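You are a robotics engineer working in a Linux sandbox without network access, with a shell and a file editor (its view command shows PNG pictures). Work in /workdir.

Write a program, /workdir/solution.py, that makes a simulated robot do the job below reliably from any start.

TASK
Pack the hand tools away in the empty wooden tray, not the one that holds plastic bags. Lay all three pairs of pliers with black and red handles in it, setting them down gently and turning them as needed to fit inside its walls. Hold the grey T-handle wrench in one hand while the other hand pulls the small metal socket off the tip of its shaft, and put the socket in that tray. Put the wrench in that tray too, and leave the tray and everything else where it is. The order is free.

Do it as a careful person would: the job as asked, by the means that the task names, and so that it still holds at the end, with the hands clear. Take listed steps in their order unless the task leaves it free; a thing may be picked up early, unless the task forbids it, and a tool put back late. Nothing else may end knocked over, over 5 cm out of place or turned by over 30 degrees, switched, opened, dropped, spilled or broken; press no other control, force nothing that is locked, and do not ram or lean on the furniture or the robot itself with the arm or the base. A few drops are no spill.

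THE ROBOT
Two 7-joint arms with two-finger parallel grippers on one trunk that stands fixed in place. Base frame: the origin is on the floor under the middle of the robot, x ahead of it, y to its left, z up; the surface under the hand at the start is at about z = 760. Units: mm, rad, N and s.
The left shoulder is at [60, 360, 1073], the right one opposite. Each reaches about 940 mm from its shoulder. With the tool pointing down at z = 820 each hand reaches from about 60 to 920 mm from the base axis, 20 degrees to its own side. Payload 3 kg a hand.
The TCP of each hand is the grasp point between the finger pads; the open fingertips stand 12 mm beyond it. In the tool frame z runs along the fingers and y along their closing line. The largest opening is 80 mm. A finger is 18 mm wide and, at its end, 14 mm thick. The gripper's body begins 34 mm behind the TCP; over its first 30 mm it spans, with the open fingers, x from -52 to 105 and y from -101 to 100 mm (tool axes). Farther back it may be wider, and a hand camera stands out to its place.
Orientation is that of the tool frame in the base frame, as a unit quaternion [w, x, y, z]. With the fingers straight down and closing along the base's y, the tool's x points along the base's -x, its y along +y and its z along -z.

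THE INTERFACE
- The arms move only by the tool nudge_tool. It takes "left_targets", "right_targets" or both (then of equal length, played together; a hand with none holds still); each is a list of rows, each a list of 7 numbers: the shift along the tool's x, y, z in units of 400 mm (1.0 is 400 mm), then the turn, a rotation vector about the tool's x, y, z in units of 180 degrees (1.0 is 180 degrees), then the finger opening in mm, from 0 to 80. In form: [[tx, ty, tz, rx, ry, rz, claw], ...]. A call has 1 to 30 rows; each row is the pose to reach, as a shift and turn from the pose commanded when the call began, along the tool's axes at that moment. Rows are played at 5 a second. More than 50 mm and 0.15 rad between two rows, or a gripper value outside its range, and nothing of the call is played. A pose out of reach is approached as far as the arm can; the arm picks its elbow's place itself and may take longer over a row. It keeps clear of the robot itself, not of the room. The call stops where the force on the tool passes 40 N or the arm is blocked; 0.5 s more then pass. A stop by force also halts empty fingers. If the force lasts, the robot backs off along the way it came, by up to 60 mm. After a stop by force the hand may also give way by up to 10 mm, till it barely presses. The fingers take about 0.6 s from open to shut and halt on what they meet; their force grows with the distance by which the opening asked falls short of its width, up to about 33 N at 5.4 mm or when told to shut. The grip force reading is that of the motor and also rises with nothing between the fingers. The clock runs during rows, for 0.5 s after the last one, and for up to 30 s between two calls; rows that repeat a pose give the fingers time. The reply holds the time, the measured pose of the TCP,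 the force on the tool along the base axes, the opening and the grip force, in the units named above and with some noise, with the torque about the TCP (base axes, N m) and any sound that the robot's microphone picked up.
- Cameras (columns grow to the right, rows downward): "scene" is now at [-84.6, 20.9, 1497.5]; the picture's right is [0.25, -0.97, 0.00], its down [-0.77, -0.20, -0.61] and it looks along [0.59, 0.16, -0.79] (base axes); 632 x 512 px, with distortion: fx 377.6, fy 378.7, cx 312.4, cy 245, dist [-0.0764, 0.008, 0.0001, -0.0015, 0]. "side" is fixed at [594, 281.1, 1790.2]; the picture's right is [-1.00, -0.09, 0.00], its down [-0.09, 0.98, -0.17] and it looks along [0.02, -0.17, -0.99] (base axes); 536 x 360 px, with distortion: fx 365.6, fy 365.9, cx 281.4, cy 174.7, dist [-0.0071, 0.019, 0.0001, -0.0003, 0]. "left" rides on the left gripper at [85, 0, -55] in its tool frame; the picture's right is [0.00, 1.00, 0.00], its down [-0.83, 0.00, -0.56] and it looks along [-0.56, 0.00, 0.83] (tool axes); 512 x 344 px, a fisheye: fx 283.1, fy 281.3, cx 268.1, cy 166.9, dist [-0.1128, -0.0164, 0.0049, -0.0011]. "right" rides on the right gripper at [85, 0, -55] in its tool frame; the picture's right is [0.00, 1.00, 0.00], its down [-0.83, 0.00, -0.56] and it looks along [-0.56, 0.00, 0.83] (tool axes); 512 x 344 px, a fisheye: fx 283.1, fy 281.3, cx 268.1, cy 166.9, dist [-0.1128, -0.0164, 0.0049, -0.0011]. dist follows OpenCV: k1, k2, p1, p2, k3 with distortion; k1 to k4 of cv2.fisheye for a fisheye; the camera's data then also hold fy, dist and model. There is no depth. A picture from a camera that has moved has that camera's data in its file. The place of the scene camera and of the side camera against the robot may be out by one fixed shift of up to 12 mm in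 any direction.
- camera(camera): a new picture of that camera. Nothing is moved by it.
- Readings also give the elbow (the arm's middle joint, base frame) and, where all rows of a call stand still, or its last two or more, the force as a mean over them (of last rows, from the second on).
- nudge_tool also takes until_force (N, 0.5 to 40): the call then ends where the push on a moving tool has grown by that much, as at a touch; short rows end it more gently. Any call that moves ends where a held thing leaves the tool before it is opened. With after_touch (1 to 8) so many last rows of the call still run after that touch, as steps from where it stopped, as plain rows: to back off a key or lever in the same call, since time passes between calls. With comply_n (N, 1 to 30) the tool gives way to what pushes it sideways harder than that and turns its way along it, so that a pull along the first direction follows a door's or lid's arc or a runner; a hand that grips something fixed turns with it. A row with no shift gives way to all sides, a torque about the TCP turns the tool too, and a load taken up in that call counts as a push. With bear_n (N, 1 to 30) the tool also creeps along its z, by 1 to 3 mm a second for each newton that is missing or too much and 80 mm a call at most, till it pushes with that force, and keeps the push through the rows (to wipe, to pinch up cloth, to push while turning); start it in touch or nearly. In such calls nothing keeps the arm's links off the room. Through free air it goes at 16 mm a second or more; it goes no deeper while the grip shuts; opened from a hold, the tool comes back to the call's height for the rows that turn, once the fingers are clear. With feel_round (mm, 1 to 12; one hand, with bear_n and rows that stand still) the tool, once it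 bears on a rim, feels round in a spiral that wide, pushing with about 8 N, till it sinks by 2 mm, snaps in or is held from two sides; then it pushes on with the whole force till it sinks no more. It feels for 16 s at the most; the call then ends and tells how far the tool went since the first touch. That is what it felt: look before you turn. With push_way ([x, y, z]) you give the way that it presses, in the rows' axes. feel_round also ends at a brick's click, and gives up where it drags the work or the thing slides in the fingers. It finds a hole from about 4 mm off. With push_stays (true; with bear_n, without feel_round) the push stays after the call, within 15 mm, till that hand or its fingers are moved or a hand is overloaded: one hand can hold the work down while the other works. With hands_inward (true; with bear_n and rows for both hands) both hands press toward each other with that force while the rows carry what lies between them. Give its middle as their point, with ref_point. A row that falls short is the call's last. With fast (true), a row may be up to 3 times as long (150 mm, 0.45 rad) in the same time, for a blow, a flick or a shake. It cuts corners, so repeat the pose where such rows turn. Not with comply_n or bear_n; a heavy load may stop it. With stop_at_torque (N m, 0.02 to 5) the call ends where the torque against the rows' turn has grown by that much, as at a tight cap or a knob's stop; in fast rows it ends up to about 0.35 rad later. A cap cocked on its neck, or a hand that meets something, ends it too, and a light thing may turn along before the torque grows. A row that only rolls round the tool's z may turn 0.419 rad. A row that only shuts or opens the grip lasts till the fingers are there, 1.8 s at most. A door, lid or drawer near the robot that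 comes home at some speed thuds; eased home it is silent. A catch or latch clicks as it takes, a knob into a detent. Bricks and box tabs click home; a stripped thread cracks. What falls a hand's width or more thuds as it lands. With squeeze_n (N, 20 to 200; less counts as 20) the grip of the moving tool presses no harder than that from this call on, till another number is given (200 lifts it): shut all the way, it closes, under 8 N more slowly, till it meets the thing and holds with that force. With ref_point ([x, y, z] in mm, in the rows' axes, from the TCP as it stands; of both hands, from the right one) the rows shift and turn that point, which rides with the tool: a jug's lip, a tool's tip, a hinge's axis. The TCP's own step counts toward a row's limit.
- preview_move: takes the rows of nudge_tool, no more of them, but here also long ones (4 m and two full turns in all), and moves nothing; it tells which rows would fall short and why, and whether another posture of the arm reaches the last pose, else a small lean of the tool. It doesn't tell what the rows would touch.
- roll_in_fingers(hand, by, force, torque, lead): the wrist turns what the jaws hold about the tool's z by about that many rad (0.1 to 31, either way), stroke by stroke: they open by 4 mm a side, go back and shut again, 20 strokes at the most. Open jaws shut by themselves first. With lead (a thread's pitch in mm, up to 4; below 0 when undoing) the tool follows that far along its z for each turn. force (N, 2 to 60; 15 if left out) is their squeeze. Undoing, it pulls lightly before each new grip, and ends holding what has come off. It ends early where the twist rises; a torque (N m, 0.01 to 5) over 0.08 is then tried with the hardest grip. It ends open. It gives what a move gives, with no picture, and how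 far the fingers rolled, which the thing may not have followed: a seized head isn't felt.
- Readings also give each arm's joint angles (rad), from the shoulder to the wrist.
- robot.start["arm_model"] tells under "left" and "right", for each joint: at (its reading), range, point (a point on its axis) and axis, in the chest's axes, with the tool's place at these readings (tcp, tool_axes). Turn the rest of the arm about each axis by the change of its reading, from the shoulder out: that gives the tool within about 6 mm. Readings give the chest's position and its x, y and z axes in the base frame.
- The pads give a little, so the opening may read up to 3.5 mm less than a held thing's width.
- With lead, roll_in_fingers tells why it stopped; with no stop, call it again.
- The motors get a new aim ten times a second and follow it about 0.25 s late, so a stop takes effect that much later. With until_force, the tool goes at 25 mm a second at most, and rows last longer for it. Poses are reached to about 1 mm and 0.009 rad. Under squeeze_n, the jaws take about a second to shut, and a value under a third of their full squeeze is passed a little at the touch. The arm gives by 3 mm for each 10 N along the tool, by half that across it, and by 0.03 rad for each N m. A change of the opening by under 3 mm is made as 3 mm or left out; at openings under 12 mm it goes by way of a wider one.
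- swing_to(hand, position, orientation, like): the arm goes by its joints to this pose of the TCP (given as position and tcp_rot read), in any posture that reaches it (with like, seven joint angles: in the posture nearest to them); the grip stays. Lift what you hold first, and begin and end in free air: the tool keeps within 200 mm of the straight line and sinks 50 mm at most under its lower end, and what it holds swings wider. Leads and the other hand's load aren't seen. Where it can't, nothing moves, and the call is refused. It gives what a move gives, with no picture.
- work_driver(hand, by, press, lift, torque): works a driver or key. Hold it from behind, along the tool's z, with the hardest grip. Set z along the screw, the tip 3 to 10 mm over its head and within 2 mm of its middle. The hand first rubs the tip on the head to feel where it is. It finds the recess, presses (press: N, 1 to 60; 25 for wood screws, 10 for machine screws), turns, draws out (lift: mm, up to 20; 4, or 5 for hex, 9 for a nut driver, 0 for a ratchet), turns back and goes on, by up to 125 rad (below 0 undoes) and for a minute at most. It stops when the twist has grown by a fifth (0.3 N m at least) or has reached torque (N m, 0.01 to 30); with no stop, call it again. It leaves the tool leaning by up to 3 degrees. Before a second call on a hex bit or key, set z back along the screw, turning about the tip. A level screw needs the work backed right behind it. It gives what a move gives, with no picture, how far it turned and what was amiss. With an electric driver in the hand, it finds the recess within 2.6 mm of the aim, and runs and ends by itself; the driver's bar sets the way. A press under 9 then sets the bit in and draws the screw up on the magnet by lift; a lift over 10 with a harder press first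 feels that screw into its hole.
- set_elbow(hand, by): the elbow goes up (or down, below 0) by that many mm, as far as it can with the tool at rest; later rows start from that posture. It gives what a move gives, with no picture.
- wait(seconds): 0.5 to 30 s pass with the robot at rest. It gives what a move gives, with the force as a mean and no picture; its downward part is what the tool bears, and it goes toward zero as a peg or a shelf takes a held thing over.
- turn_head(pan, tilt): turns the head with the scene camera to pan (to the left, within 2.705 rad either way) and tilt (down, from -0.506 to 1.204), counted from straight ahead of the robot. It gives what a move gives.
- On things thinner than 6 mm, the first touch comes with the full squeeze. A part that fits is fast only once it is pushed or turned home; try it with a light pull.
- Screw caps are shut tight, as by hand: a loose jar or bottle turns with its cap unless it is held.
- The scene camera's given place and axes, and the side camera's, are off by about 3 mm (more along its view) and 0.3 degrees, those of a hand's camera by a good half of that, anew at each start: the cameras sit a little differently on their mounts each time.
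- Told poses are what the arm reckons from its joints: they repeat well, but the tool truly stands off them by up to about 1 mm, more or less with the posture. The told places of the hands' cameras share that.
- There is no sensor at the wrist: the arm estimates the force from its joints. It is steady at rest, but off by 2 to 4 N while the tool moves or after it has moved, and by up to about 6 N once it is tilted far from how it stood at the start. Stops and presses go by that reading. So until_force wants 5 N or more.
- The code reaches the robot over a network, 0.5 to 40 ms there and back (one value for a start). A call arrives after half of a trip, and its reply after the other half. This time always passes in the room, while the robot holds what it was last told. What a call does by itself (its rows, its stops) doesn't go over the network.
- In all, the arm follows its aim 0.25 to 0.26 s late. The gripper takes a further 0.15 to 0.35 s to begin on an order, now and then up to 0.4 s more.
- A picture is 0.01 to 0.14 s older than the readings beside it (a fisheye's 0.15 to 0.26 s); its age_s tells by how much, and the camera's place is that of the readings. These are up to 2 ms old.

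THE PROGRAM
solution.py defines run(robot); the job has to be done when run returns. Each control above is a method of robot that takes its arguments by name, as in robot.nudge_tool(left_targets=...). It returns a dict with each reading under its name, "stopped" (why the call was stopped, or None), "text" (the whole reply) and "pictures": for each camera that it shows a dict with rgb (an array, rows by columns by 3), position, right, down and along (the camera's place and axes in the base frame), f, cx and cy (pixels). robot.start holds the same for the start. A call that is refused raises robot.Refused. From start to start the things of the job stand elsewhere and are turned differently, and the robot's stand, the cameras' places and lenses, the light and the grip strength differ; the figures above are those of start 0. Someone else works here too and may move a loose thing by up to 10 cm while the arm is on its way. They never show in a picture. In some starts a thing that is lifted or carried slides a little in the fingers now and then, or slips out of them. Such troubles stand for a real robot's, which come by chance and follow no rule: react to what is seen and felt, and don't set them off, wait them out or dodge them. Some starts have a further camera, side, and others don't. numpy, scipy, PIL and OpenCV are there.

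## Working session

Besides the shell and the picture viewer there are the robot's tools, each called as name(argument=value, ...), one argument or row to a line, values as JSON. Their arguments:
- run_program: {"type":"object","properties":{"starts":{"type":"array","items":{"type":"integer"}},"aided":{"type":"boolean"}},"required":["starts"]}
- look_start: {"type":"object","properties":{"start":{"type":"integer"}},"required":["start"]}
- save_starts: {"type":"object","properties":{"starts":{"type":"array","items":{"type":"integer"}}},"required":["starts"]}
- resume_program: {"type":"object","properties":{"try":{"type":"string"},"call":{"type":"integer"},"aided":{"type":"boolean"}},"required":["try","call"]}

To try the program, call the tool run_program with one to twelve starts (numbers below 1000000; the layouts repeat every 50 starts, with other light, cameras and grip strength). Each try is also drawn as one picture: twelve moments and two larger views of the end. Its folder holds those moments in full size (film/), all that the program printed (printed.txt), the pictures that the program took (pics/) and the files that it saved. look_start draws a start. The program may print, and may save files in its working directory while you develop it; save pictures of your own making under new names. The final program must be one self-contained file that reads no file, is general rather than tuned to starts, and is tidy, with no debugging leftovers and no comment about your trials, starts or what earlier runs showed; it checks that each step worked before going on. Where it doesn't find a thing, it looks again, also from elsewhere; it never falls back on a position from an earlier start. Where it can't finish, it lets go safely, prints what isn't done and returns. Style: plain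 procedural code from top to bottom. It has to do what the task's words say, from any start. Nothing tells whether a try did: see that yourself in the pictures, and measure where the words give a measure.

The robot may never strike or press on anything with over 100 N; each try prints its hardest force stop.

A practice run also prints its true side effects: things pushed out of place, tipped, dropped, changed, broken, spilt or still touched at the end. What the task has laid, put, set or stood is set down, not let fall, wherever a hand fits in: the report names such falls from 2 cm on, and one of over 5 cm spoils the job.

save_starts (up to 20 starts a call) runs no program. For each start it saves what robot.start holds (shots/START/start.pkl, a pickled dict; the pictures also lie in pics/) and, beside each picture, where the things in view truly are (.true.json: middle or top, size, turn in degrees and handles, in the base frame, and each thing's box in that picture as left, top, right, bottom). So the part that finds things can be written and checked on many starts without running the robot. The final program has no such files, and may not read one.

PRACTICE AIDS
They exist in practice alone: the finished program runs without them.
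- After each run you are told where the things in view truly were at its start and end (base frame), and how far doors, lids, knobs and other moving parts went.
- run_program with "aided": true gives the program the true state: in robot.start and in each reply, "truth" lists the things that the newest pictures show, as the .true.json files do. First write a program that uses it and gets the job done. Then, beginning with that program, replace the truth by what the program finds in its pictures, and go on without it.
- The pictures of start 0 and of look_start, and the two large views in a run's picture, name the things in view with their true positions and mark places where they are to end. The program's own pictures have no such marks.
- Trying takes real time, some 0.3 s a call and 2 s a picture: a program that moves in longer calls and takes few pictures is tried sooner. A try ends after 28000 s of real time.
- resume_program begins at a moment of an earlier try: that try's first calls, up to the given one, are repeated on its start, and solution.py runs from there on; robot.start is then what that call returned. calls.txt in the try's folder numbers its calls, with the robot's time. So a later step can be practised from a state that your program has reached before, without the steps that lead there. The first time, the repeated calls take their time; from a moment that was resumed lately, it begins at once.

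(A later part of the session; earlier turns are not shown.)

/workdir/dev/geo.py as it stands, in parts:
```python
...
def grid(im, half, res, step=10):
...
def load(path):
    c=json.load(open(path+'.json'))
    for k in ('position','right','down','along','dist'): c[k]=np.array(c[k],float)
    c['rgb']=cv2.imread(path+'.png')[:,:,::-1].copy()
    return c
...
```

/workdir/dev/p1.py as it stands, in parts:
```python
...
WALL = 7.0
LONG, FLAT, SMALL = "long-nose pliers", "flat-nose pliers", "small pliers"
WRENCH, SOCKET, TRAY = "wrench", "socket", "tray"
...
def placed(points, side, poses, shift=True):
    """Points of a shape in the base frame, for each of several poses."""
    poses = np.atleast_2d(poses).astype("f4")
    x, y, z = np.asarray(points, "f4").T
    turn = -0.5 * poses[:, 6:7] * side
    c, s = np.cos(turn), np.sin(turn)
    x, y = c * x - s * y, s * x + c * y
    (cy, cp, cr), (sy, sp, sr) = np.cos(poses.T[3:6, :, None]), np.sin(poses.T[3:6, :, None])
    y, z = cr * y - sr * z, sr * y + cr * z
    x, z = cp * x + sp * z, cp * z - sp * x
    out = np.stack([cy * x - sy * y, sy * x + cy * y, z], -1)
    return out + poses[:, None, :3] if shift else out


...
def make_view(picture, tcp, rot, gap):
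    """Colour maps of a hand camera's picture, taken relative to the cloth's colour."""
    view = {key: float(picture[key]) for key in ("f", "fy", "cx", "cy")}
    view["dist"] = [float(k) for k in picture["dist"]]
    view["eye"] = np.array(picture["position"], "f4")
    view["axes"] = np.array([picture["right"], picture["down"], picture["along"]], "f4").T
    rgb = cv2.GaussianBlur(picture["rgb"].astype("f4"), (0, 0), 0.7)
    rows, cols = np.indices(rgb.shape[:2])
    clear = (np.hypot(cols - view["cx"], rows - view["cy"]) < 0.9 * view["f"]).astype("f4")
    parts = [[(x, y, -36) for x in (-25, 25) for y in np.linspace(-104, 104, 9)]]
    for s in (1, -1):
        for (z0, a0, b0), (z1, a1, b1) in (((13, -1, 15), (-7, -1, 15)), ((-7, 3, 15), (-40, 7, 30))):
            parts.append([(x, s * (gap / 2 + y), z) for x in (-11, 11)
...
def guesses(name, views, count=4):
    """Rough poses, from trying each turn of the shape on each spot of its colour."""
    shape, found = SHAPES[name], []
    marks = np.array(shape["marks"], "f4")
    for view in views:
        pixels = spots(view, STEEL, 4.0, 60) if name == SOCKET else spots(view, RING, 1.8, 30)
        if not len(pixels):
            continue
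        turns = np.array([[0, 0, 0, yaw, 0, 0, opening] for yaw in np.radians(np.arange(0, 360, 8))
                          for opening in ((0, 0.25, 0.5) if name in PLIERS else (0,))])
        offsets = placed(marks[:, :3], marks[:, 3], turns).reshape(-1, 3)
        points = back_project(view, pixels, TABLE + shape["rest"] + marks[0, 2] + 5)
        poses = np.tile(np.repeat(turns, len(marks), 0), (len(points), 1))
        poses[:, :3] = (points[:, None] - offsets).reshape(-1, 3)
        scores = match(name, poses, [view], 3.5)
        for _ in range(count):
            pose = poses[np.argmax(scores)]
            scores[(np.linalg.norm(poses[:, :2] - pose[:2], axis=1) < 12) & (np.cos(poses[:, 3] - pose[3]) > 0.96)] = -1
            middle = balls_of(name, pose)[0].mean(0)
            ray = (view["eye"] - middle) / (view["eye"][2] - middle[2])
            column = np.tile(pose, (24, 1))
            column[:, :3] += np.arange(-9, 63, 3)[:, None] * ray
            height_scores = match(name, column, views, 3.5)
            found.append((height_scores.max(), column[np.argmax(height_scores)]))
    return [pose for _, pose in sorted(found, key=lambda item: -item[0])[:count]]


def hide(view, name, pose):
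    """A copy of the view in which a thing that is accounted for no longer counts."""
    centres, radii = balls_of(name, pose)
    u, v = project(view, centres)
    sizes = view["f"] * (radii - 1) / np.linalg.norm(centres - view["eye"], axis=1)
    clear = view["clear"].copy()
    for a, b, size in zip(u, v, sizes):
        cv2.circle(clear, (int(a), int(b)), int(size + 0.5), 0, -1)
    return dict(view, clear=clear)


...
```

View /workdir/dev/v.png

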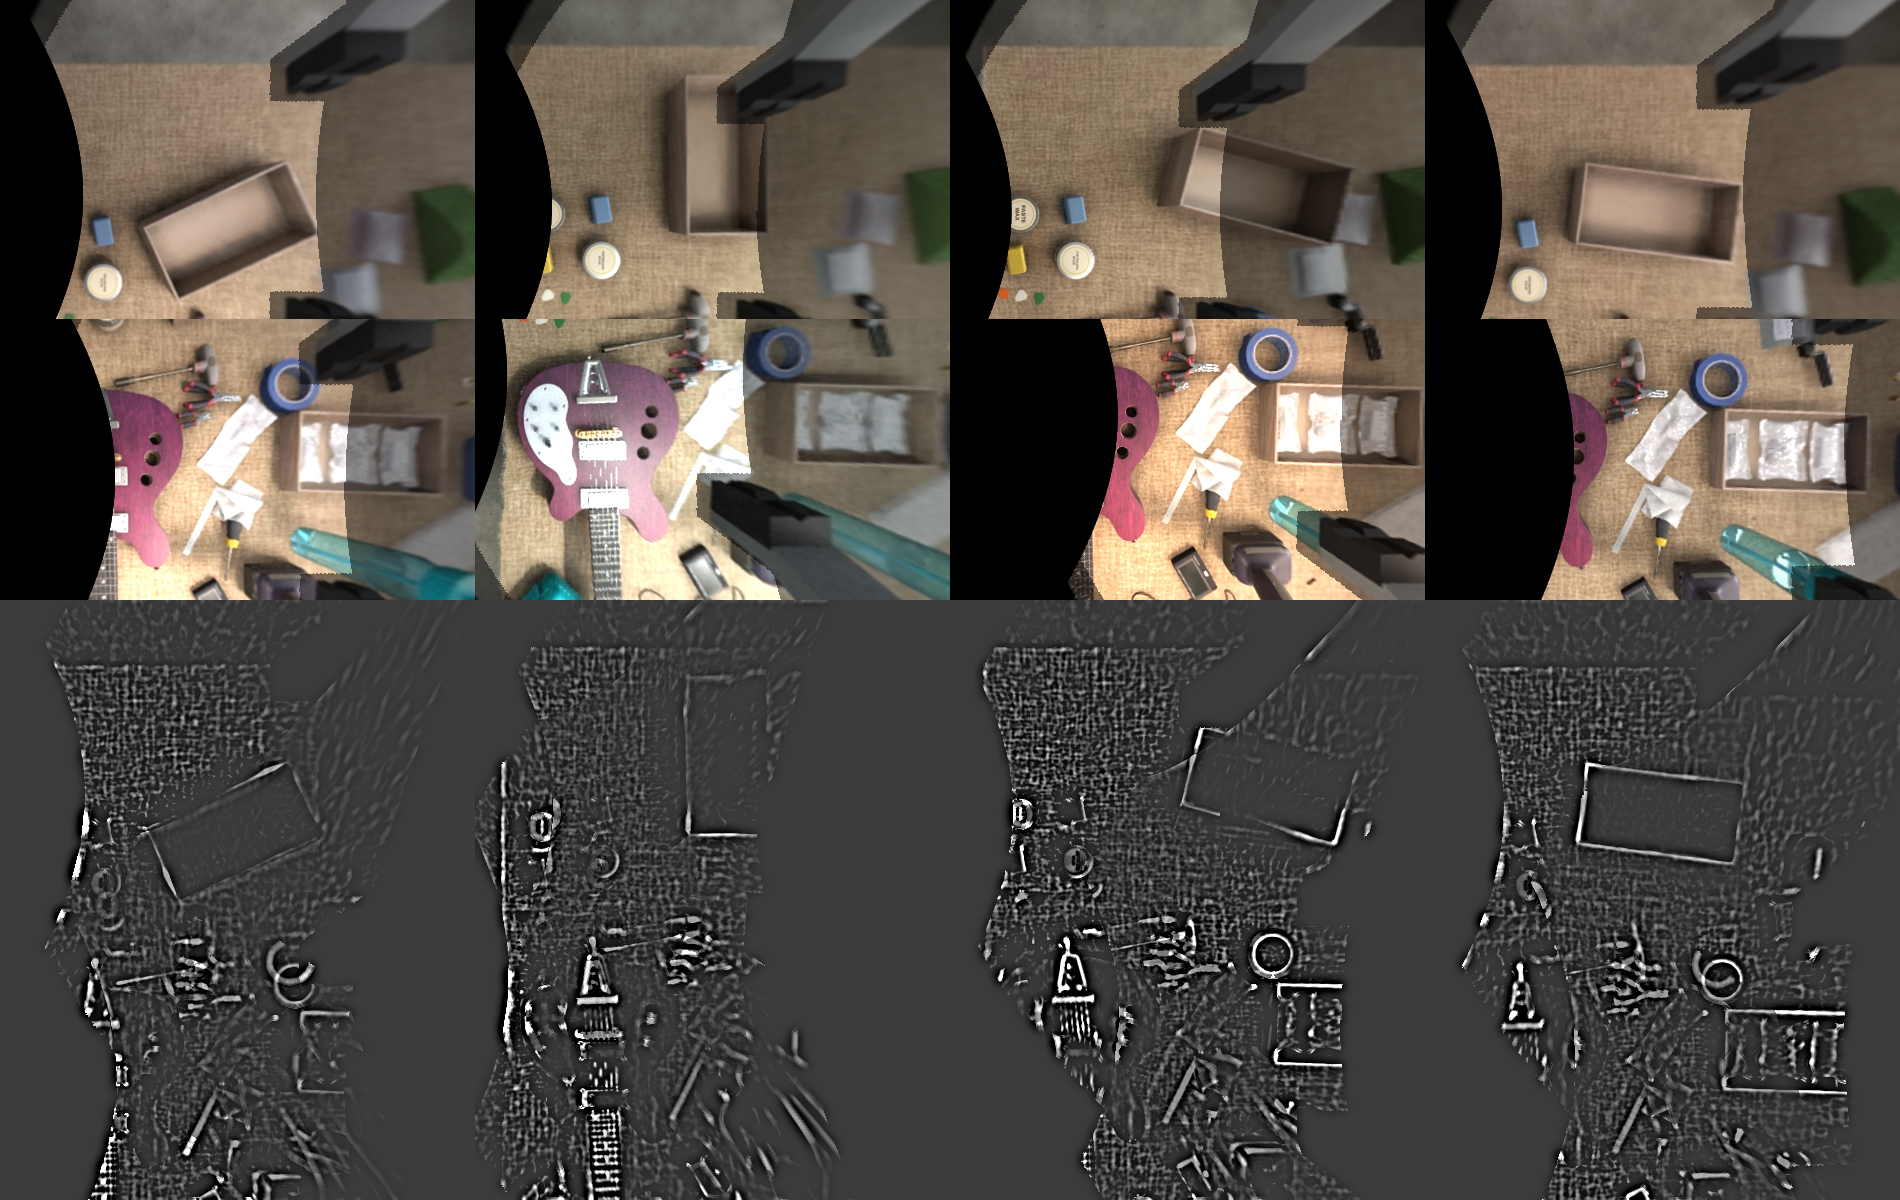

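```bash
cd /workdir; cat > dev/a_see.py <<'EOF'
"""Packs three pairs of pliers, a T-handle wrench and its socket into the empty tray.

The tools and the tray are found by fitting their outlines to the hand cameras'
pictures. The left hand lays everything in the tray. The right hand holds the
wrench while the left pulls the socket, and passes on what the left cannot reach.
Lengths are in mm, angles in rad.
"""
import cv2
import numpy as np
from scipy.spatial.transform import Rotation

TABLE = 760.0
FLOOR = TABLE + 4
RIM = TABLE + 50
CARRY = TABLE + 98
TRAY_IN = np.array([153.0, 75.5])
WALL = 7.0
SOCKET_SEAT = -160.0

LONG, FLAT, SMALL = "long-nose pliers", "flat-nose pliers", "small pliers"
WRENCH, SOCKET, TIP, TRAY = "wrench", "socket", "socket on its shaft", "tray"
PLIERS = (LONG, FLAT, SMALL)
TOOLS = PLIERS + (SOCKET, WRENCH)
RED, GREY, RING, STEEL, LIGHT = range(5)
GOOD_MATCH = 0.3

SIDE = {"left": 1, "right": -1}
REACH = 790.0
REACH_PER_LEAN = 195.0
MAX_LEAN = 0.14
WRIST_RANGE = 2.45

CELL = 2.0
GRID = np.stack(np.meshgrid(np.arange(250, 1200, CELL), np.arange(-500, 700, CELL)), -1).astype("f4")
RNG = np.random.default_rng(1)


# ---------------------------------------------------------------- shapes
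# A thing's pose is [x, y, z, yaw, pitch, roll, hinge opening]. Its shape has
#   probes: points on its edges (centre, edge direction, radius, colour, hinge side, weight),
#   balls:  its volume (centre, radius, hinge side),
#   marks:  patches of colour that give it away (centre, hinge side),
#   grips:  where to take it (x, y, turn of the hand, rise of the TCP, preference).

def edge(x, y, outward, radius, colour, side=0, weight=1.0, z=0.0):
    return [x, y, z, -np.sin(outward), np.cos(outward), 0, radius, colour, side, weight]


def rod(x, y, along, radius, colour, side=0, weight=1.0):
    return [edge(x, y, along + s * np.pi / 2, radius, colour, side, weight) for s in (1, -1)]


def shape(probes, balls=(), marks=(), grips=(), rest=0.0):
    return {"probes": np.array(probes, "f4"), "balls": np.array(balls, "f4"),
            "marks": np.array(marks, "f4"), "grips": grips, "rest": rest}


def pliers_shape(handle, collar, cap, jaw):
    """Pliers with the pivot at the origin and the jaws along x."""
    xs, ys = np.array(handle, float).T
    probes, balls, marks = [], [[0, 0, 0, 7.4, 0]], []
    for s in (1, -1):
        def on_handle(x):
            y, behind = np.interp([x, x - 2], xs, ys)
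            return x, s * y, np.arctan2(s * (behind - y), -2)

        for x in np.linspace(collar[0] - 5, cap[1] + 5, 4):
            probes += rod(*on_handle(x), 5.9, GREY, s)
        probes += rod(*on_handle(-15), 4.2, GREY, s)
        for span, radius in ((collar, 6.6), (cap, 5.8)):
            probes += rod(*on_handle(np.mean(span)), radius, RED, s, 1.5)
            marks.append([*on_handle(np.mean(span))[:2], 0, s])
        for end, turn in ((collar[0], 0), (collar[1], np.pi), (cap[1], np.pi)):
            x, y, along = on_handle(end)
            probes.append(edge(x, y, along + turn, 0, RED, s, 1.5, z=4.5))
        probes.append(edge(*on_handle(cap[0] + 4.5), 4.5, RED, s, 1.5))
        probes.append(edge(0, 0, s * np.pi / 2, 8.5, GREY))
        probes += [edge(x, 0, -s * np.pi / 2, 7.5 - 0.122 * x, GREY, s) for x in (0.5 * jaw + 5, jaw - 3)]
        probes.append(edge(jaw - 2, -s * 1.5, 0, 2, GREY, s, 0.5))
        balls += [[*on_handle(x)[:2], 0, 6.5, s] for x in np.arange(cap[0] + 6, -18, 6.0)]
        balls += [[*on_handle(-12)[:2], 0, 4, s]]
        balls += [[x, -s * 2, 0, 5.5 - 0.1 * x, s] for x in np.arange(jaw - 3, 6, -6.0)]
    grips = [(2, 0, 0, 7.5, 0), (2, 0, 0.3, 7.5, -3), (2, 0, -0.3, 7.5, -3), (0.7 * cap[0], 0, 0, 7.5, -3)]
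    return shape(probes, balls, marks, grips, 7.4)


def wrench_shape():
    """The wrench with its neck at the origin and its shaft along -x."""
    probes = rod(-6, 0, 0, 11.3, GREY) + rod(8, 0, 0, 11.3, GREY)
    for y in (-38, -28, -19, 19, 28, 38):
        probes += rod(28.5, y, np.pi / 2, 14.5 - 0.0021 * y * y, GREY)
    probes += [edge(28.5, y, 0, 14.5, GREY) for y in (-7, 7)]
    probes += [edge(28.5, s * 39, s * np.pi / 2, 8, GREY) for s in (1, -1)]
    probes += [edge(0, y, outward, 3.5, RING, 0, 1.5, z)
               for y, z in ((-6, 9.5), (0, 11), (6, 9.5)) for outward in (0, np.pi)]
    for x in np.linspace(-25, -128, 8):
        probes += rod(x, 0, 0, 3.8, STEEL, 0, 0.7)
    balls = [[28.5, y, 0, 14 - 0.0021 * y * y, 0] for y in np.linspace(-39, 39, 11)]
    balls += [[x, 0, 0, 11.3, 0] for x in (-3, 4, 11)]
    balls += [[x, 0, 0, 4, 0] for x in np.linspace(-138, -16, 16)]
    grips = [(-1, 0, 0, 1.5, 0), (-26, 0, 0, 3, -6), (28.5, 24, np.pi / 2, 1.5, -8), (28.5, -24, np.pi / 2, 1.5, -8)]
    return shape(probes, balls, [(0, 0, 10, 0)], grips, 13.7)


def socket_shape(on_shaft):
    """The socket with its middle at the origin and its narrow end along x."""
    probes = [edge(-19, 0, np.pi, 4, STEEL, 0, 3)]
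    for x, radius in ((-17, 8), (-10, 8), (-3, 8), (4, 8), (15, 6.5)):
        probes += rod(x, 0, 0, radius, STEEL)
    if on_shaft:
        for x in np.linspace(28, 90, 5):
            probes += rod(x, 0, 0, 3.8, STEEL)
    else:
        probes.append(edge(18, 0, 0, 4, STEEL, 0, 3))
    balls = [[x, 0, 0, 8.3, 0] for x in (-15, -5, 5, 15)]
    return shape(probes, balls, [(0, 0, 0, 0)], [(-4, 0, 0, 6.5, 0), (0, 0, np.pi / 2, 6.5, -6)], 8.3)


def tray_shape():
    """The tray's rim with its long side along x."""
    a, b = TRAY_IN + WALL / 2
    probes, balls = [], []
    for s in (1, -1):
        for x in np.linspace(-a + 8, a - 8, 16):
            probes += rod(x, s * b, 0, WALL / 2, LIGHT)
        for y in np.linspace(-b + 8, b - 8, 10):
            probes += rod(s * a, y, np.pi / 2, WALL / 2, LIGHT)
        balls += [[x, s * b, -WALL / 2, WALL / 2, 0] for x in np.linspace(-a, a, 80)]
        balls += [[s * a, y, -WALL / 2, WALL / 2, 0] for y in np.linspace(-b, b, 40)]
    return shape(probes, balls)


SHAPES = {
    LONG: pliers_shape([(-75, 25.2), (-63, 24.8), (-55, 23.8), (-45, 20.8), (-25, 12.3), (0, -1)],
                       collar=(-29.5, -20.5), cap=(-73, -63), jaw=41.5),
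    FLAT: pliers_shape([(-96, 17.6), (-74, 17.4), (-50, 15), (-25.5, 11.8), (0, -1)],
                       collar=(-32, -19.5), cap=(-94, -81), jaw=33),
    SMALL: pliers_shape([(-62, 12), (-39, 12), (-22.5, 11), (0, -1)],
                        collar=(-25.5, -19.5), cap=(-60, -52.5), jaw=12),
    WRENCH: wrench_shape(), SOCKET: socket_shape(False), TIP: socket_shape(True), TRAY: tray_shape()}


def wrap(angle):
    return (angle + np.pi) % (2 * np.pi) - np.pi


def heading(yaw):
    return np.array([np.cos(yaw), np.sin(yaw), 0.0])


def placed(points, side, poses, shift=True):
    """Points of a shape in the base frame, for each of several poses."""
    poses = np.atleast_2d(poses).astype("f4")
    x, y, z = np.asarray(points, "f4").T
    turn = -0.5 * poses[:, 6:7] * side
    c, s = np.cos(turn), np.sin(turn)
    x, y = c * x - s * y, s * x + c * y
    (cy, cp, cr), (sy, sp, sr) = np.cos(poses.T[3:6, :, None]), np.sin(poses.T[3:6, :, None])
    y, z = cr * y - sr * z, sr * y + cr * z
    x, z = cp * x + sp * z, cp * z - sp * x
    turned = np.stack([cy * x - sy * y, sy * x + cy * y, z], -1)
    return turned + poses[:, None, :3] if shift else turned


def balls_of(name, pose):
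    """Rows of x, y, z, radius."""
    balls = SHAPES[name]["balls"]
    return np.c_[placed(balls[:, :3], balls[:, 4], pose)[0], balls[:, 3]]


def middle_of(name, pose):
    balls = balls_of(name, pose)[:, :3]
    return (balls.min(0) + balls.max(0)) / 2


def bottom_of(name, pose):
    balls = balls_of(name, pose)
    return (balls[:, 2] - balls[:, 3]).min()


def wall_room(tray, points):
    """How far points lie inside the tray's walls."""
    local = (np.asarray(points)[..., :2] - tray[:2]) @ np.array([heading(tray[3]), heading(tray[3] + np.pi / 2)]).T[:2]
    return (TRAY_IN - np.abs(local)).min(-1)


def ground_under(tray, point):
    return FLOOR if tray is not None and wall_room(tray, point) > 0 else TABLE


# ---------------------------------------------------------------- pictures

def project(view, points):
    q = (np.asarray(points, "f4") - view["eye"]) @ view["axes"]
    x, y, z = q[..., 0], q[..., 1], q[..., 2]
    k = view["dist"]
    r = np.sqrt(x * x + y * y) + 1e-6
    t = np.minimum(np.arctan2(r, z), 1.3)
    t2 = t * t
    scale = t * (1 + t2 * (k[0] + t2 * (k[1] + t2 * (k[2] + t2 * k[3])))) / r
    return view["f"] * x * scale + view["cx"], view["fy"] * y * scale + view["cy"]


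def back_project(view, pixels, z):
    matrix = np.array([[view["f"], 0, view["cx"]], [0, view["fy"], view["cy"]], [0, 0, 1]])
    flat = cv2.fisheye.undistortPoints(np.array(pixels, float).reshape(-1, 1, 2), matrix, np.array(view["dist"]))[:, 0]
    rays = np.c_[flat, np.ones(len(flat))] @ view["axes"].T
    return view["eye"] + rays * ((z - view["eye"][2]) / np.minimum(rays[:, 2:], -0.05))


def sample(image, u, v):
    return cv2.remap(image, np.atleast_2d(u), np.atleast_2d(v), cv2.INTER_LINEAR)


def colour_map(view, colour):
    return np.split(view["maps"], 5)[colour]


def make_view(picture, tcp, rot, gap):
    """Colour maps of a hand camera's picture, relative to the cloth, with the gripper masked out."""
    view = {key: float(picture[key]) for key in ("f", "fy", "cx", "cy")}
    view["dist"] = [float(k) for k in picture["dist"]]
    view["eye"] = np.array(picture["position"], "f4")
    view["axes"] = np.array([picture["right"], picture["down"], picture["along"]], "f4").T
    rgb = cv2.GaussianBlur(picture["rgb"].astype("f4"), (0, 0), 0.7)
    rows, cols = np.indices(rgb.shape[:2])
    clear = (np.hypot(cols - view["cx"], rows - view["cy"]) < 0.9 * view["f"]).astype("f4")
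    parts = [[(x, y + dy, z) for x, z in ((25, -34), (-25, -34), (25, -70)) for dy in (0, 26)]
             for y in range(-104, 104, 26)]
    for s in (1, -1):
        for ends in (((13, -1, 15), (-7, -1, 15)), ((-7, 3, 15), (-40, 7, 30))):
            parts.append([(x, s * (gap / 2 + y), z) for x in (-11, 11) for z, *faces in ends for y in faces])
    for part in parts:
        pixels = np.stack(project(view, tcp + np.array(part) @ rot.T), -1)
        cv2.fillConvexPoly(clear, cv2.convexHull(pixels.astype("i4")), 0)
    log = np.log(rgb + 8)
    light, a, b = log.mean(2), log[..., 0] - log[..., 1], log[..., 1] - log[..., 2]
    cloth = (clear > 0) & (a > 0.03) & (b > 0.03) & (a < 0.35) & (b < 0.35)
    cloth = cloth if cloth.sum() > 500 else clear > 0
    a, b = a - np.median(a[cloth]), b - np.median(b[cloth])
    red = np.clip(np.minimum((a - 0.07) / 0.25, (a + b + 0.08) / 0.15), 0, 1)
    grey = np.clip(np.minimum(-(a + b) / 0.24, (0.05 - a) / 0.12), 0, 1)
    smooth = cv2.GaussianBlur(np.dstack([a, b]), (0, 0), 1.2)
    steel = -np.clip(smooth.sum(2), -0.2, 0.1) / 0.15 - light / 0.9
    view["maps"] = np.vstack([red, grey, a / 0.2, steel, light / 0.25]).astype("f4")
    view["bare"] = (np.hypot(smooth[..., 0], 0.8 * smooth[..., 1]) < 0.07).astype("f4")
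    view["clear"] = clear
    return view


def from_above(view, image, z):
    """An image laid out on the grid at a height, and where the view covers the grid."""
    u, v = project(view, np.dstack([GRID, np.full(GRID.shape[:2], z, "f4")]))
    return sample(image, u, v), sample(view["clear"], u, v) > 0.99


def hide(view, name, pose, margin=-1.0):
    """A copy of the view in which a thing that is accounted for no longer counts."""
    balls = balls_of(name, pose)
    sizes = view["f"] * (balls[:, 3] + margin) / np.linalg.norm(balls[:, :3] - view["eye"], axis=1)
    clear = view["clear"].copy()
    for u, v, size in zip(*project(view, balls[:, :3]), sizes):
        cv2.circle(clear, (int(u), int(v)), int(size + 0.5), 0, -1)
    return dict(view, clear=clear)


def share_in_view(name, pose, views):
    centres = balls_of(name, pose)[:, :3]
    return max(sample(view["clear"], *project(view, centres)).mean() for view in views)


def match(name, poses, views, step=2.2, least=0.7):
    """How well the outline at each pose agrees with the views; 1 is perfect.

    An outline of which less than the share 'least' is in view loses in proportion.
    """
    probes = SHAPES[name]["probes"]
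    radius, colour, side, weight = probes[:, 6:].T
    centres = placed(probes[:, :3], side, poses)
    along = placed(probes[:, 3:6], side, poses, shift=False)
    inner = np.where(radius > 0, np.maximum(radius - step, 0), -min(step, 2.5))
    contrast, seen = 0, 0
    for view in views:
        outward = np.cross(along, view["eye"] - centres)
        outward /= np.sqrt((outward * outward).sum(-1, keepdims=True)) + 1e-6
        values, visible = [], weight
        for offset in (inner, radius + step):
            u, v = project(view, centres + outward * offset[:, None])
            visible = visible * (sample(view["clear"], u, v) > 0.99)
            values.append(sample(view["maps"], u, v + colour * len(view["clear"])))
        contrast = contrast + (np.clip(values[0] - values[1], -1, 1) * visible).sum(1)
        seen = seen + visible.sum(1)
    return contrast / np.maximum(seen, least * len(views) * weight.sum())


def refine(name, pose, views, size=1.0, fixed=(), least=0.7):
    """Climbs from a rough pose to the best match nearby; gives the pose and its score."""
    spread = size * np.array([3, 3, 3, 0.06, 0.05, 0.05, 0.08])
    spread[list(fixed) + [6] * (name not in PLIERS) + [5] * (name in (SOCKET, TIP))] = 0
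    if name == TRAY:
        spread *= [1, 1, 0, 0.3, 0, 0, 0]
    pose = np.array(pose, float)
    cloud = RNG.normal(size=(150, 7)) * spread
    for step in [3.0] * 4 + [1.8] * 10:
        poses = np.vstack([pose, pose + cloud])
        poses[:, 6] = np.clip(poses[:, 6], 0, 0.56)
        scores = match(name, poses, views, step, least) - 0.1 * np.abs(poses[:, 4:6]).sum(1)
        best = poses[np.argsort(-scores)[:20]]
        cloud = RNG.normal(size=(150, 20)) @ (best - pose) / 20 ** 0.5 + RNG.normal(size=(150, 7)) * spread * 0.06
        pose = best[:8].mean(0)
    return pose, float(match(name, pose, views, least=least)[0])


def spots(view, colour, size, count):
    """Pixels where a colour stands out from its surroundings."""
    image = colour_map(view, colour)
    blob = cv2.GaussianBlur(image, (0, 0), size) - cv2.GaussianBlur(image, (0, 0), 3 * size)
    rows, cols = np.nonzero((blob == cv2.dilate(blob, np.ones((7, 7)))) & (view["clear"] > 0) & (blob > 0.12))
    order = np.argsort(-blob[rows, cols])[:count]
    return np.c_[cols[order], rows[order]]


def guesses(name, views, count=4):
    """Rough poses, from trying each turn of the shape on each spot of its colour."""
    marks, found = SHAPES[name]["marks"], []
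    turns = np.array([[0, 0, 0, yaw, 0, 0, opening] for yaw in np.radians(np.arange(0, 360, 8))
                      for opening in ((0, 0.25, 0.5) if name in PLIERS else (0,))])
    offsets = placed(marks[:, :3], marks[:, 3], turns).reshape(-1, 3)
    for view in views:
        pixels = spots(view, STEEL, 4.0, 80) if name == SOCKET else spots(view, RING, 1.8, 30)
        if not len(pixels):
            continue
        points = back_project(view, pixels, TABLE + SHAPES[name]["rest"] + marks[0, 2] + 5)
        poses = np.tile(np.repeat(turns, len(marks), 0), (len(points), 1))
        poses[:, :3] = (points[:, None] - offsets).reshape(-1, 3)
        scores = match(name, poses, [view], 3.5)
        for _ in range(count):
            pose = poses[np.argmax(scores)]
            scores[(np.linalg.norm(poses[:, :2] - pose[:2], axis=1) < 12) & (np.cos(poses[:, 3] - pose[3]) > 0.96)] = -1
            ray = view["eye"] - middle_of(name, pose)
            column = np.tile(pose, (24, 1))
            column[:, :3] += np.arange(-9, 63, 3)[:, None] * ray / ray[2]
            by_height = match(name, column, views, 3.5)
            found.append((by_height.max(), column[np.argmax(by_height)]))
    return [pose for _, pose in sorted(found, key=lambda item: -item[0])[:count]]


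def settle(name, pose, views, tray):
    """Puts a fitted thing exactly on the ground, or on one layer of tools, if it is close to that."""
    height = bottom_of(name, pose) - ground_under(tray, pose)
    levels = [level for level in (0.5, 15.5) if abs(height - level) < 7.5]
    if not levels:
        return pose
    pose = pose + np.array([0, 0, levels[0] - height, 0, 0, 0, 0])
    return refine(name, pose, views, 0.5, fixed=(2, 4, 5))[0]


def find_things(expected, views, tray):
    """Fits things one by one, the plainest first, so that none is counted twice.

    'expected' gives each name its last known pose, or None.
    """
    fits, found = {}, {}
    for name, last in expected.items():
        starts = guesses(name, views) + ([] if last is None else [last])
        fits[name] = [refine(name, pose, views) for pose in starts]
    while any(fits.values()):
        name, pose, score = max(((n, *fit) for n in fits for fit in fits[n]), key=lambda item: item[2])
        del fits[name]
        if score < GOOD_MATCH:
            break
        found[name] = settle(name, pose, views, tray)
        views = [hide(view, name, pose) for view in views]
        for other in fits:
            fits[other] = [refine(other, p, views, 0.6) if abs(match(other, p, views)[0] - s) > 0.02 else (p, s)
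                           for p, s in fits[other]]
    return found


def find_tray(views):
    """The pose of a light rim round a plain wooden floor, or None."""
    ridges, seen = 0, 0
    for view in views:
        light, covered = from_above(view, colour_map(view, LIGHT), RIM)
        ridge = cv2.morphologyEx(cv2.GaussianBlur(light, (0, 0), 0.8), cv2.MORPH_TOPHAT,
                                 cv2.getStructuringElement(cv2.MORPH_ELLIPSE, (9, 9)))
        ridges, seen = ridges + np.minimum(ridge, 0.5) * covered, seen + covered
    ridges = np.where(seen > 0, ridges / np.maximum(seen, 1) - 0.1, 0).astype("f4")
    corners = np.array([[1, 1, 0], [1, -1, 0], [-1, -1, 0], [-1, 1, 0]]) * [*(TRAY_IN + WALL / 2), 0]
    rough = []
    for yaw in np.radians(np.arange(0, 180, 2)):
        outline = placed(corners, 0, [0, 0, 0, yaw, 0, 0, 0])[0, :, :2] / CELL
        rim = cv2.polylines(np.zeros((181, 181), "f4"), [np.round(outline + 90).astype("i4")], True, 1)
        floor = cv2.fillConvexPoly(np.zeros((181, 181), "f4"), np.round(outline * 0.85 + 90).astype("i4"), 1)
        fit = cv2.filter2D(ridges, -1, rim / rim.sum() - floor / floor.sum(), borderType=cv2.BORDER_CONSTANT)
        cell = np.unravel_index(fit.argmax(), fit.shape)
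        rough.append((fit[cell], [*GRID[cell], RIM, yaw, 0, 0, 0]))
    rough.sort(key=lambda item: -item[0])
    fits = [refine(TRAY, pose, views, least=0.4) for _, pose in rough[:6]]
    greys = [from_above(view, colour_map(view, GREY), FLOOR + 15) for view in views]
    for pose, score in sorted(fits, key=lambda fit: -fit[1]):
        inside = wall_room(pose, GRID) > 15
        floor = np.concatenate([grey[inside & covered] for grey, covered in greys])
        if score > GOOD_MATCH and floor.size and floor.mean() < 0.35:
            return pose
    return None
EOF
cat > dev/tt.py <<'EOF'
import sys,pickle,glob,time,json; sys.path.insert(0,'dev')
exec(open('dev/a_see.py').read()); exec(open('dev/tl.py').read())
for s in range(50):
    st=pickle.load(open(f'shots/{s}/start.pkl','rb'))
    tr=sum([json.load(open(f))['things'] for f in glob.glob(f'shots/{s}/pics/*.true.json')],[])
    V=[mk(c,st['pictures'][c],st) for c in ('left','right')]
    t=time.time(); p=find_tray(V)
    if p is None: print(s,'none'); continue
    T=tpose(tr,TRAY); d=p-T; dy=np.degrees((d[3]+np.pi/2)%np.pi-np.pi/2)
    print(s,d[:2].round(),round(dy,1),'%.2f'%match(TRAY,p,V,least=.4)[0],end=' | ')
print(time.time()-t)
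EOF
cat > dev/tl.py <<'EOF'
TN={LONG:'long-nose pliers',FLAT:'flat-nose pliers',SMALL:'small end pliers',WRENCH:'t-handle wrench',SOCKET:'nut socket',TIP:'nut socket',TRAY:'large wooden tray'}
def tpose(truth,name):
    T={t['name']:t for t in truth if 'centre' in t}; n=TN[name]
    if n not in T: return None
    t=T[n]; yaw=np.radians(t['yaw'])
    if name in PLIERS:
        if n+' handle' not in T: return None
        h=T[n+' handle']; o=np.radians(h['now'])
        return np.array([*h['pivot'],yaw-o/2*np.sign(-h['axis'][2]),np.radians(t['tilt']),0,o])
    yaw+=np.pi/2; p=np.array(t['centre'])
    if name==WRENCH: p=p+48*np.array([np.cos(yaw),np.sin(yaw),0.03])
    if name==TRAY: p[2]=RIM
    return np.array([*p,yaw,0,0,0])
def mk(c,cam,rd):
    w,x,y,z=rd[c+'_tcp_rot']
    return make_view(cam,np.array(rd[c+'_position']),Rotation.from_quat([x,y,z,w]).as_matrix(),rd[c+'_finger_gap'])
def err(p,t):
    if t is None: return 'no truth'
    d=p-t; d[3]=(d[3]+np.pi)%(2*np.pi)-np.pi
    return '[%.1f %.1f %.1f] y%.0f p%.0f r%.0f o%.0f'%(*d[:3],*np.degrees([d[3],p[4],p[5],d[6]]))
def draw(rgb,view,found,z=2):
    im=cv2.resize(np.clip(rgb*1.3*(0.5+0.5*view['clear'][...,None]),0,255).astype('u1'),None,fx=z,fy=z,interpolation=cv2.INTER_CUBIC)
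    for i,(n,p) in enumerate(found.items()):
        pr=SHAPES[n]['probes']; c=placed(pr[:,:3],pr[:,8],p)[0]; d=placed(pr[:,3:6],pr[:,8],p,False)[0]
        o=np.cross(view['eye']-c,-d); o/=np.linalg.norm(o,axis=1,keepdims=True)
        u,v=project(view,c+o*pr[:,6:7]); col={LONG:(0,255,0),FLAT:(0,255,255),SMALL:(255,255,0),WRENCH:(255,0,255),SOCKET:(255,255,255),TIP:(255,255,255),TRAY:(0,128,255)}[n]
        for a,b in zip(u,v): cv2.circle(im,(int((a+.5)*z),int((b+.5)*z)),1,col,-1)
        cv2.putText(im,'%s %.2f'%(n[:5],match(n,p,[view])[0]),(5,15+15*i),0,.5,col)
    return im
EOF
python dev/tt.py
```

```text
0 [ 0. -2.] -0.8 0.67 | 1 [-1. -1.] -0.1 0.67 | 2 [ 2. -1.] 0.5 0.48 | 3 [ 0. -3.] -0.3 0.64 | 4 [ 2. -3.] 0.4 0.64 | 5 [-2. -2.] -0.3 0.59 | 6 [ 3. -2.] 0.1 0.63 | 7 [0. 1.] -0.5 0.65 | 8 [-2. -1.] 0.1 0.39 | 9 [ 1. -2.] -0.2 0.63 | 10 [-1. -4.] 0.4 0.55 | 11 [-0. -0.] -0.0 0.48 | 12 [-0. -1.] -0.3 0.54 | 13 [0. 1.] -0.1 0.71 | 14 [-0. -2.] 0.2 0.62 | 15 [-0.  1.] -0.4 0.64 | 16 [-1. -1.] 0.3 0.69 | 17 [ 1. -1.] 0.1 0.58 | 18 [-1. -1.] -0.3 0.70 | 19 [-3.  0.] 0.2 0.69 | 20 [1. 1.] -0.6 0.56 | 21 [-0.  1.] 0.2 0.66 | 22 [-4. -4.] 0.2 0.62 | 23 [ 2. -4.] 0.3 0.56 | 24 [-0. -1.] -0.1 0.50 | 25 [ 1. -3.] 0.1 0.61 | 26 none
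27 [ 0. -3.] -0.7 0.57 | 28 [-2. -0.] 0.5 0.73 | 29 [ 4. -5.] -0.2 0.34 | 30 [ 1. -4.] -1.0 0.48 | 31 [-2. -1.] 0.3 0.67 | 32 [-0. -2.] -0.4 0.52 | 33 [ 0. -0.] 0.0 0.52 | 34 [  4. -11.] 0.3 0.40 | 35 [-1. -2.] -0.0 0.71 | 36 [ 2. -0.] 0.3 0.64 | 37 [-2. -2.] -0.6 0.55 | 38 [ 2. -1.] -0.1 0.45 | 39 [-2. -4.] -0.3 0.59 | 40 [0. 0.] -0.1 0.57 | 41 [-2. -0.] 0.5 0.62 | 42 [-2. -3.] -0.2 0.59 | 43 [-0. -2.] -0.3 0.61 | 44 [-1. -3.] 0.2 0.50 | 45 [-3. -3.] 0.3 0.63 | 46 [ 1. -5.] -0.4 0.56 | 47 [-2.  1.] 0.5 0.68 | 48 [1. 1.] 0.2 0.60 | 49 [ 3. -2.] 0.2 0.54 | 1.1350302696228027
```

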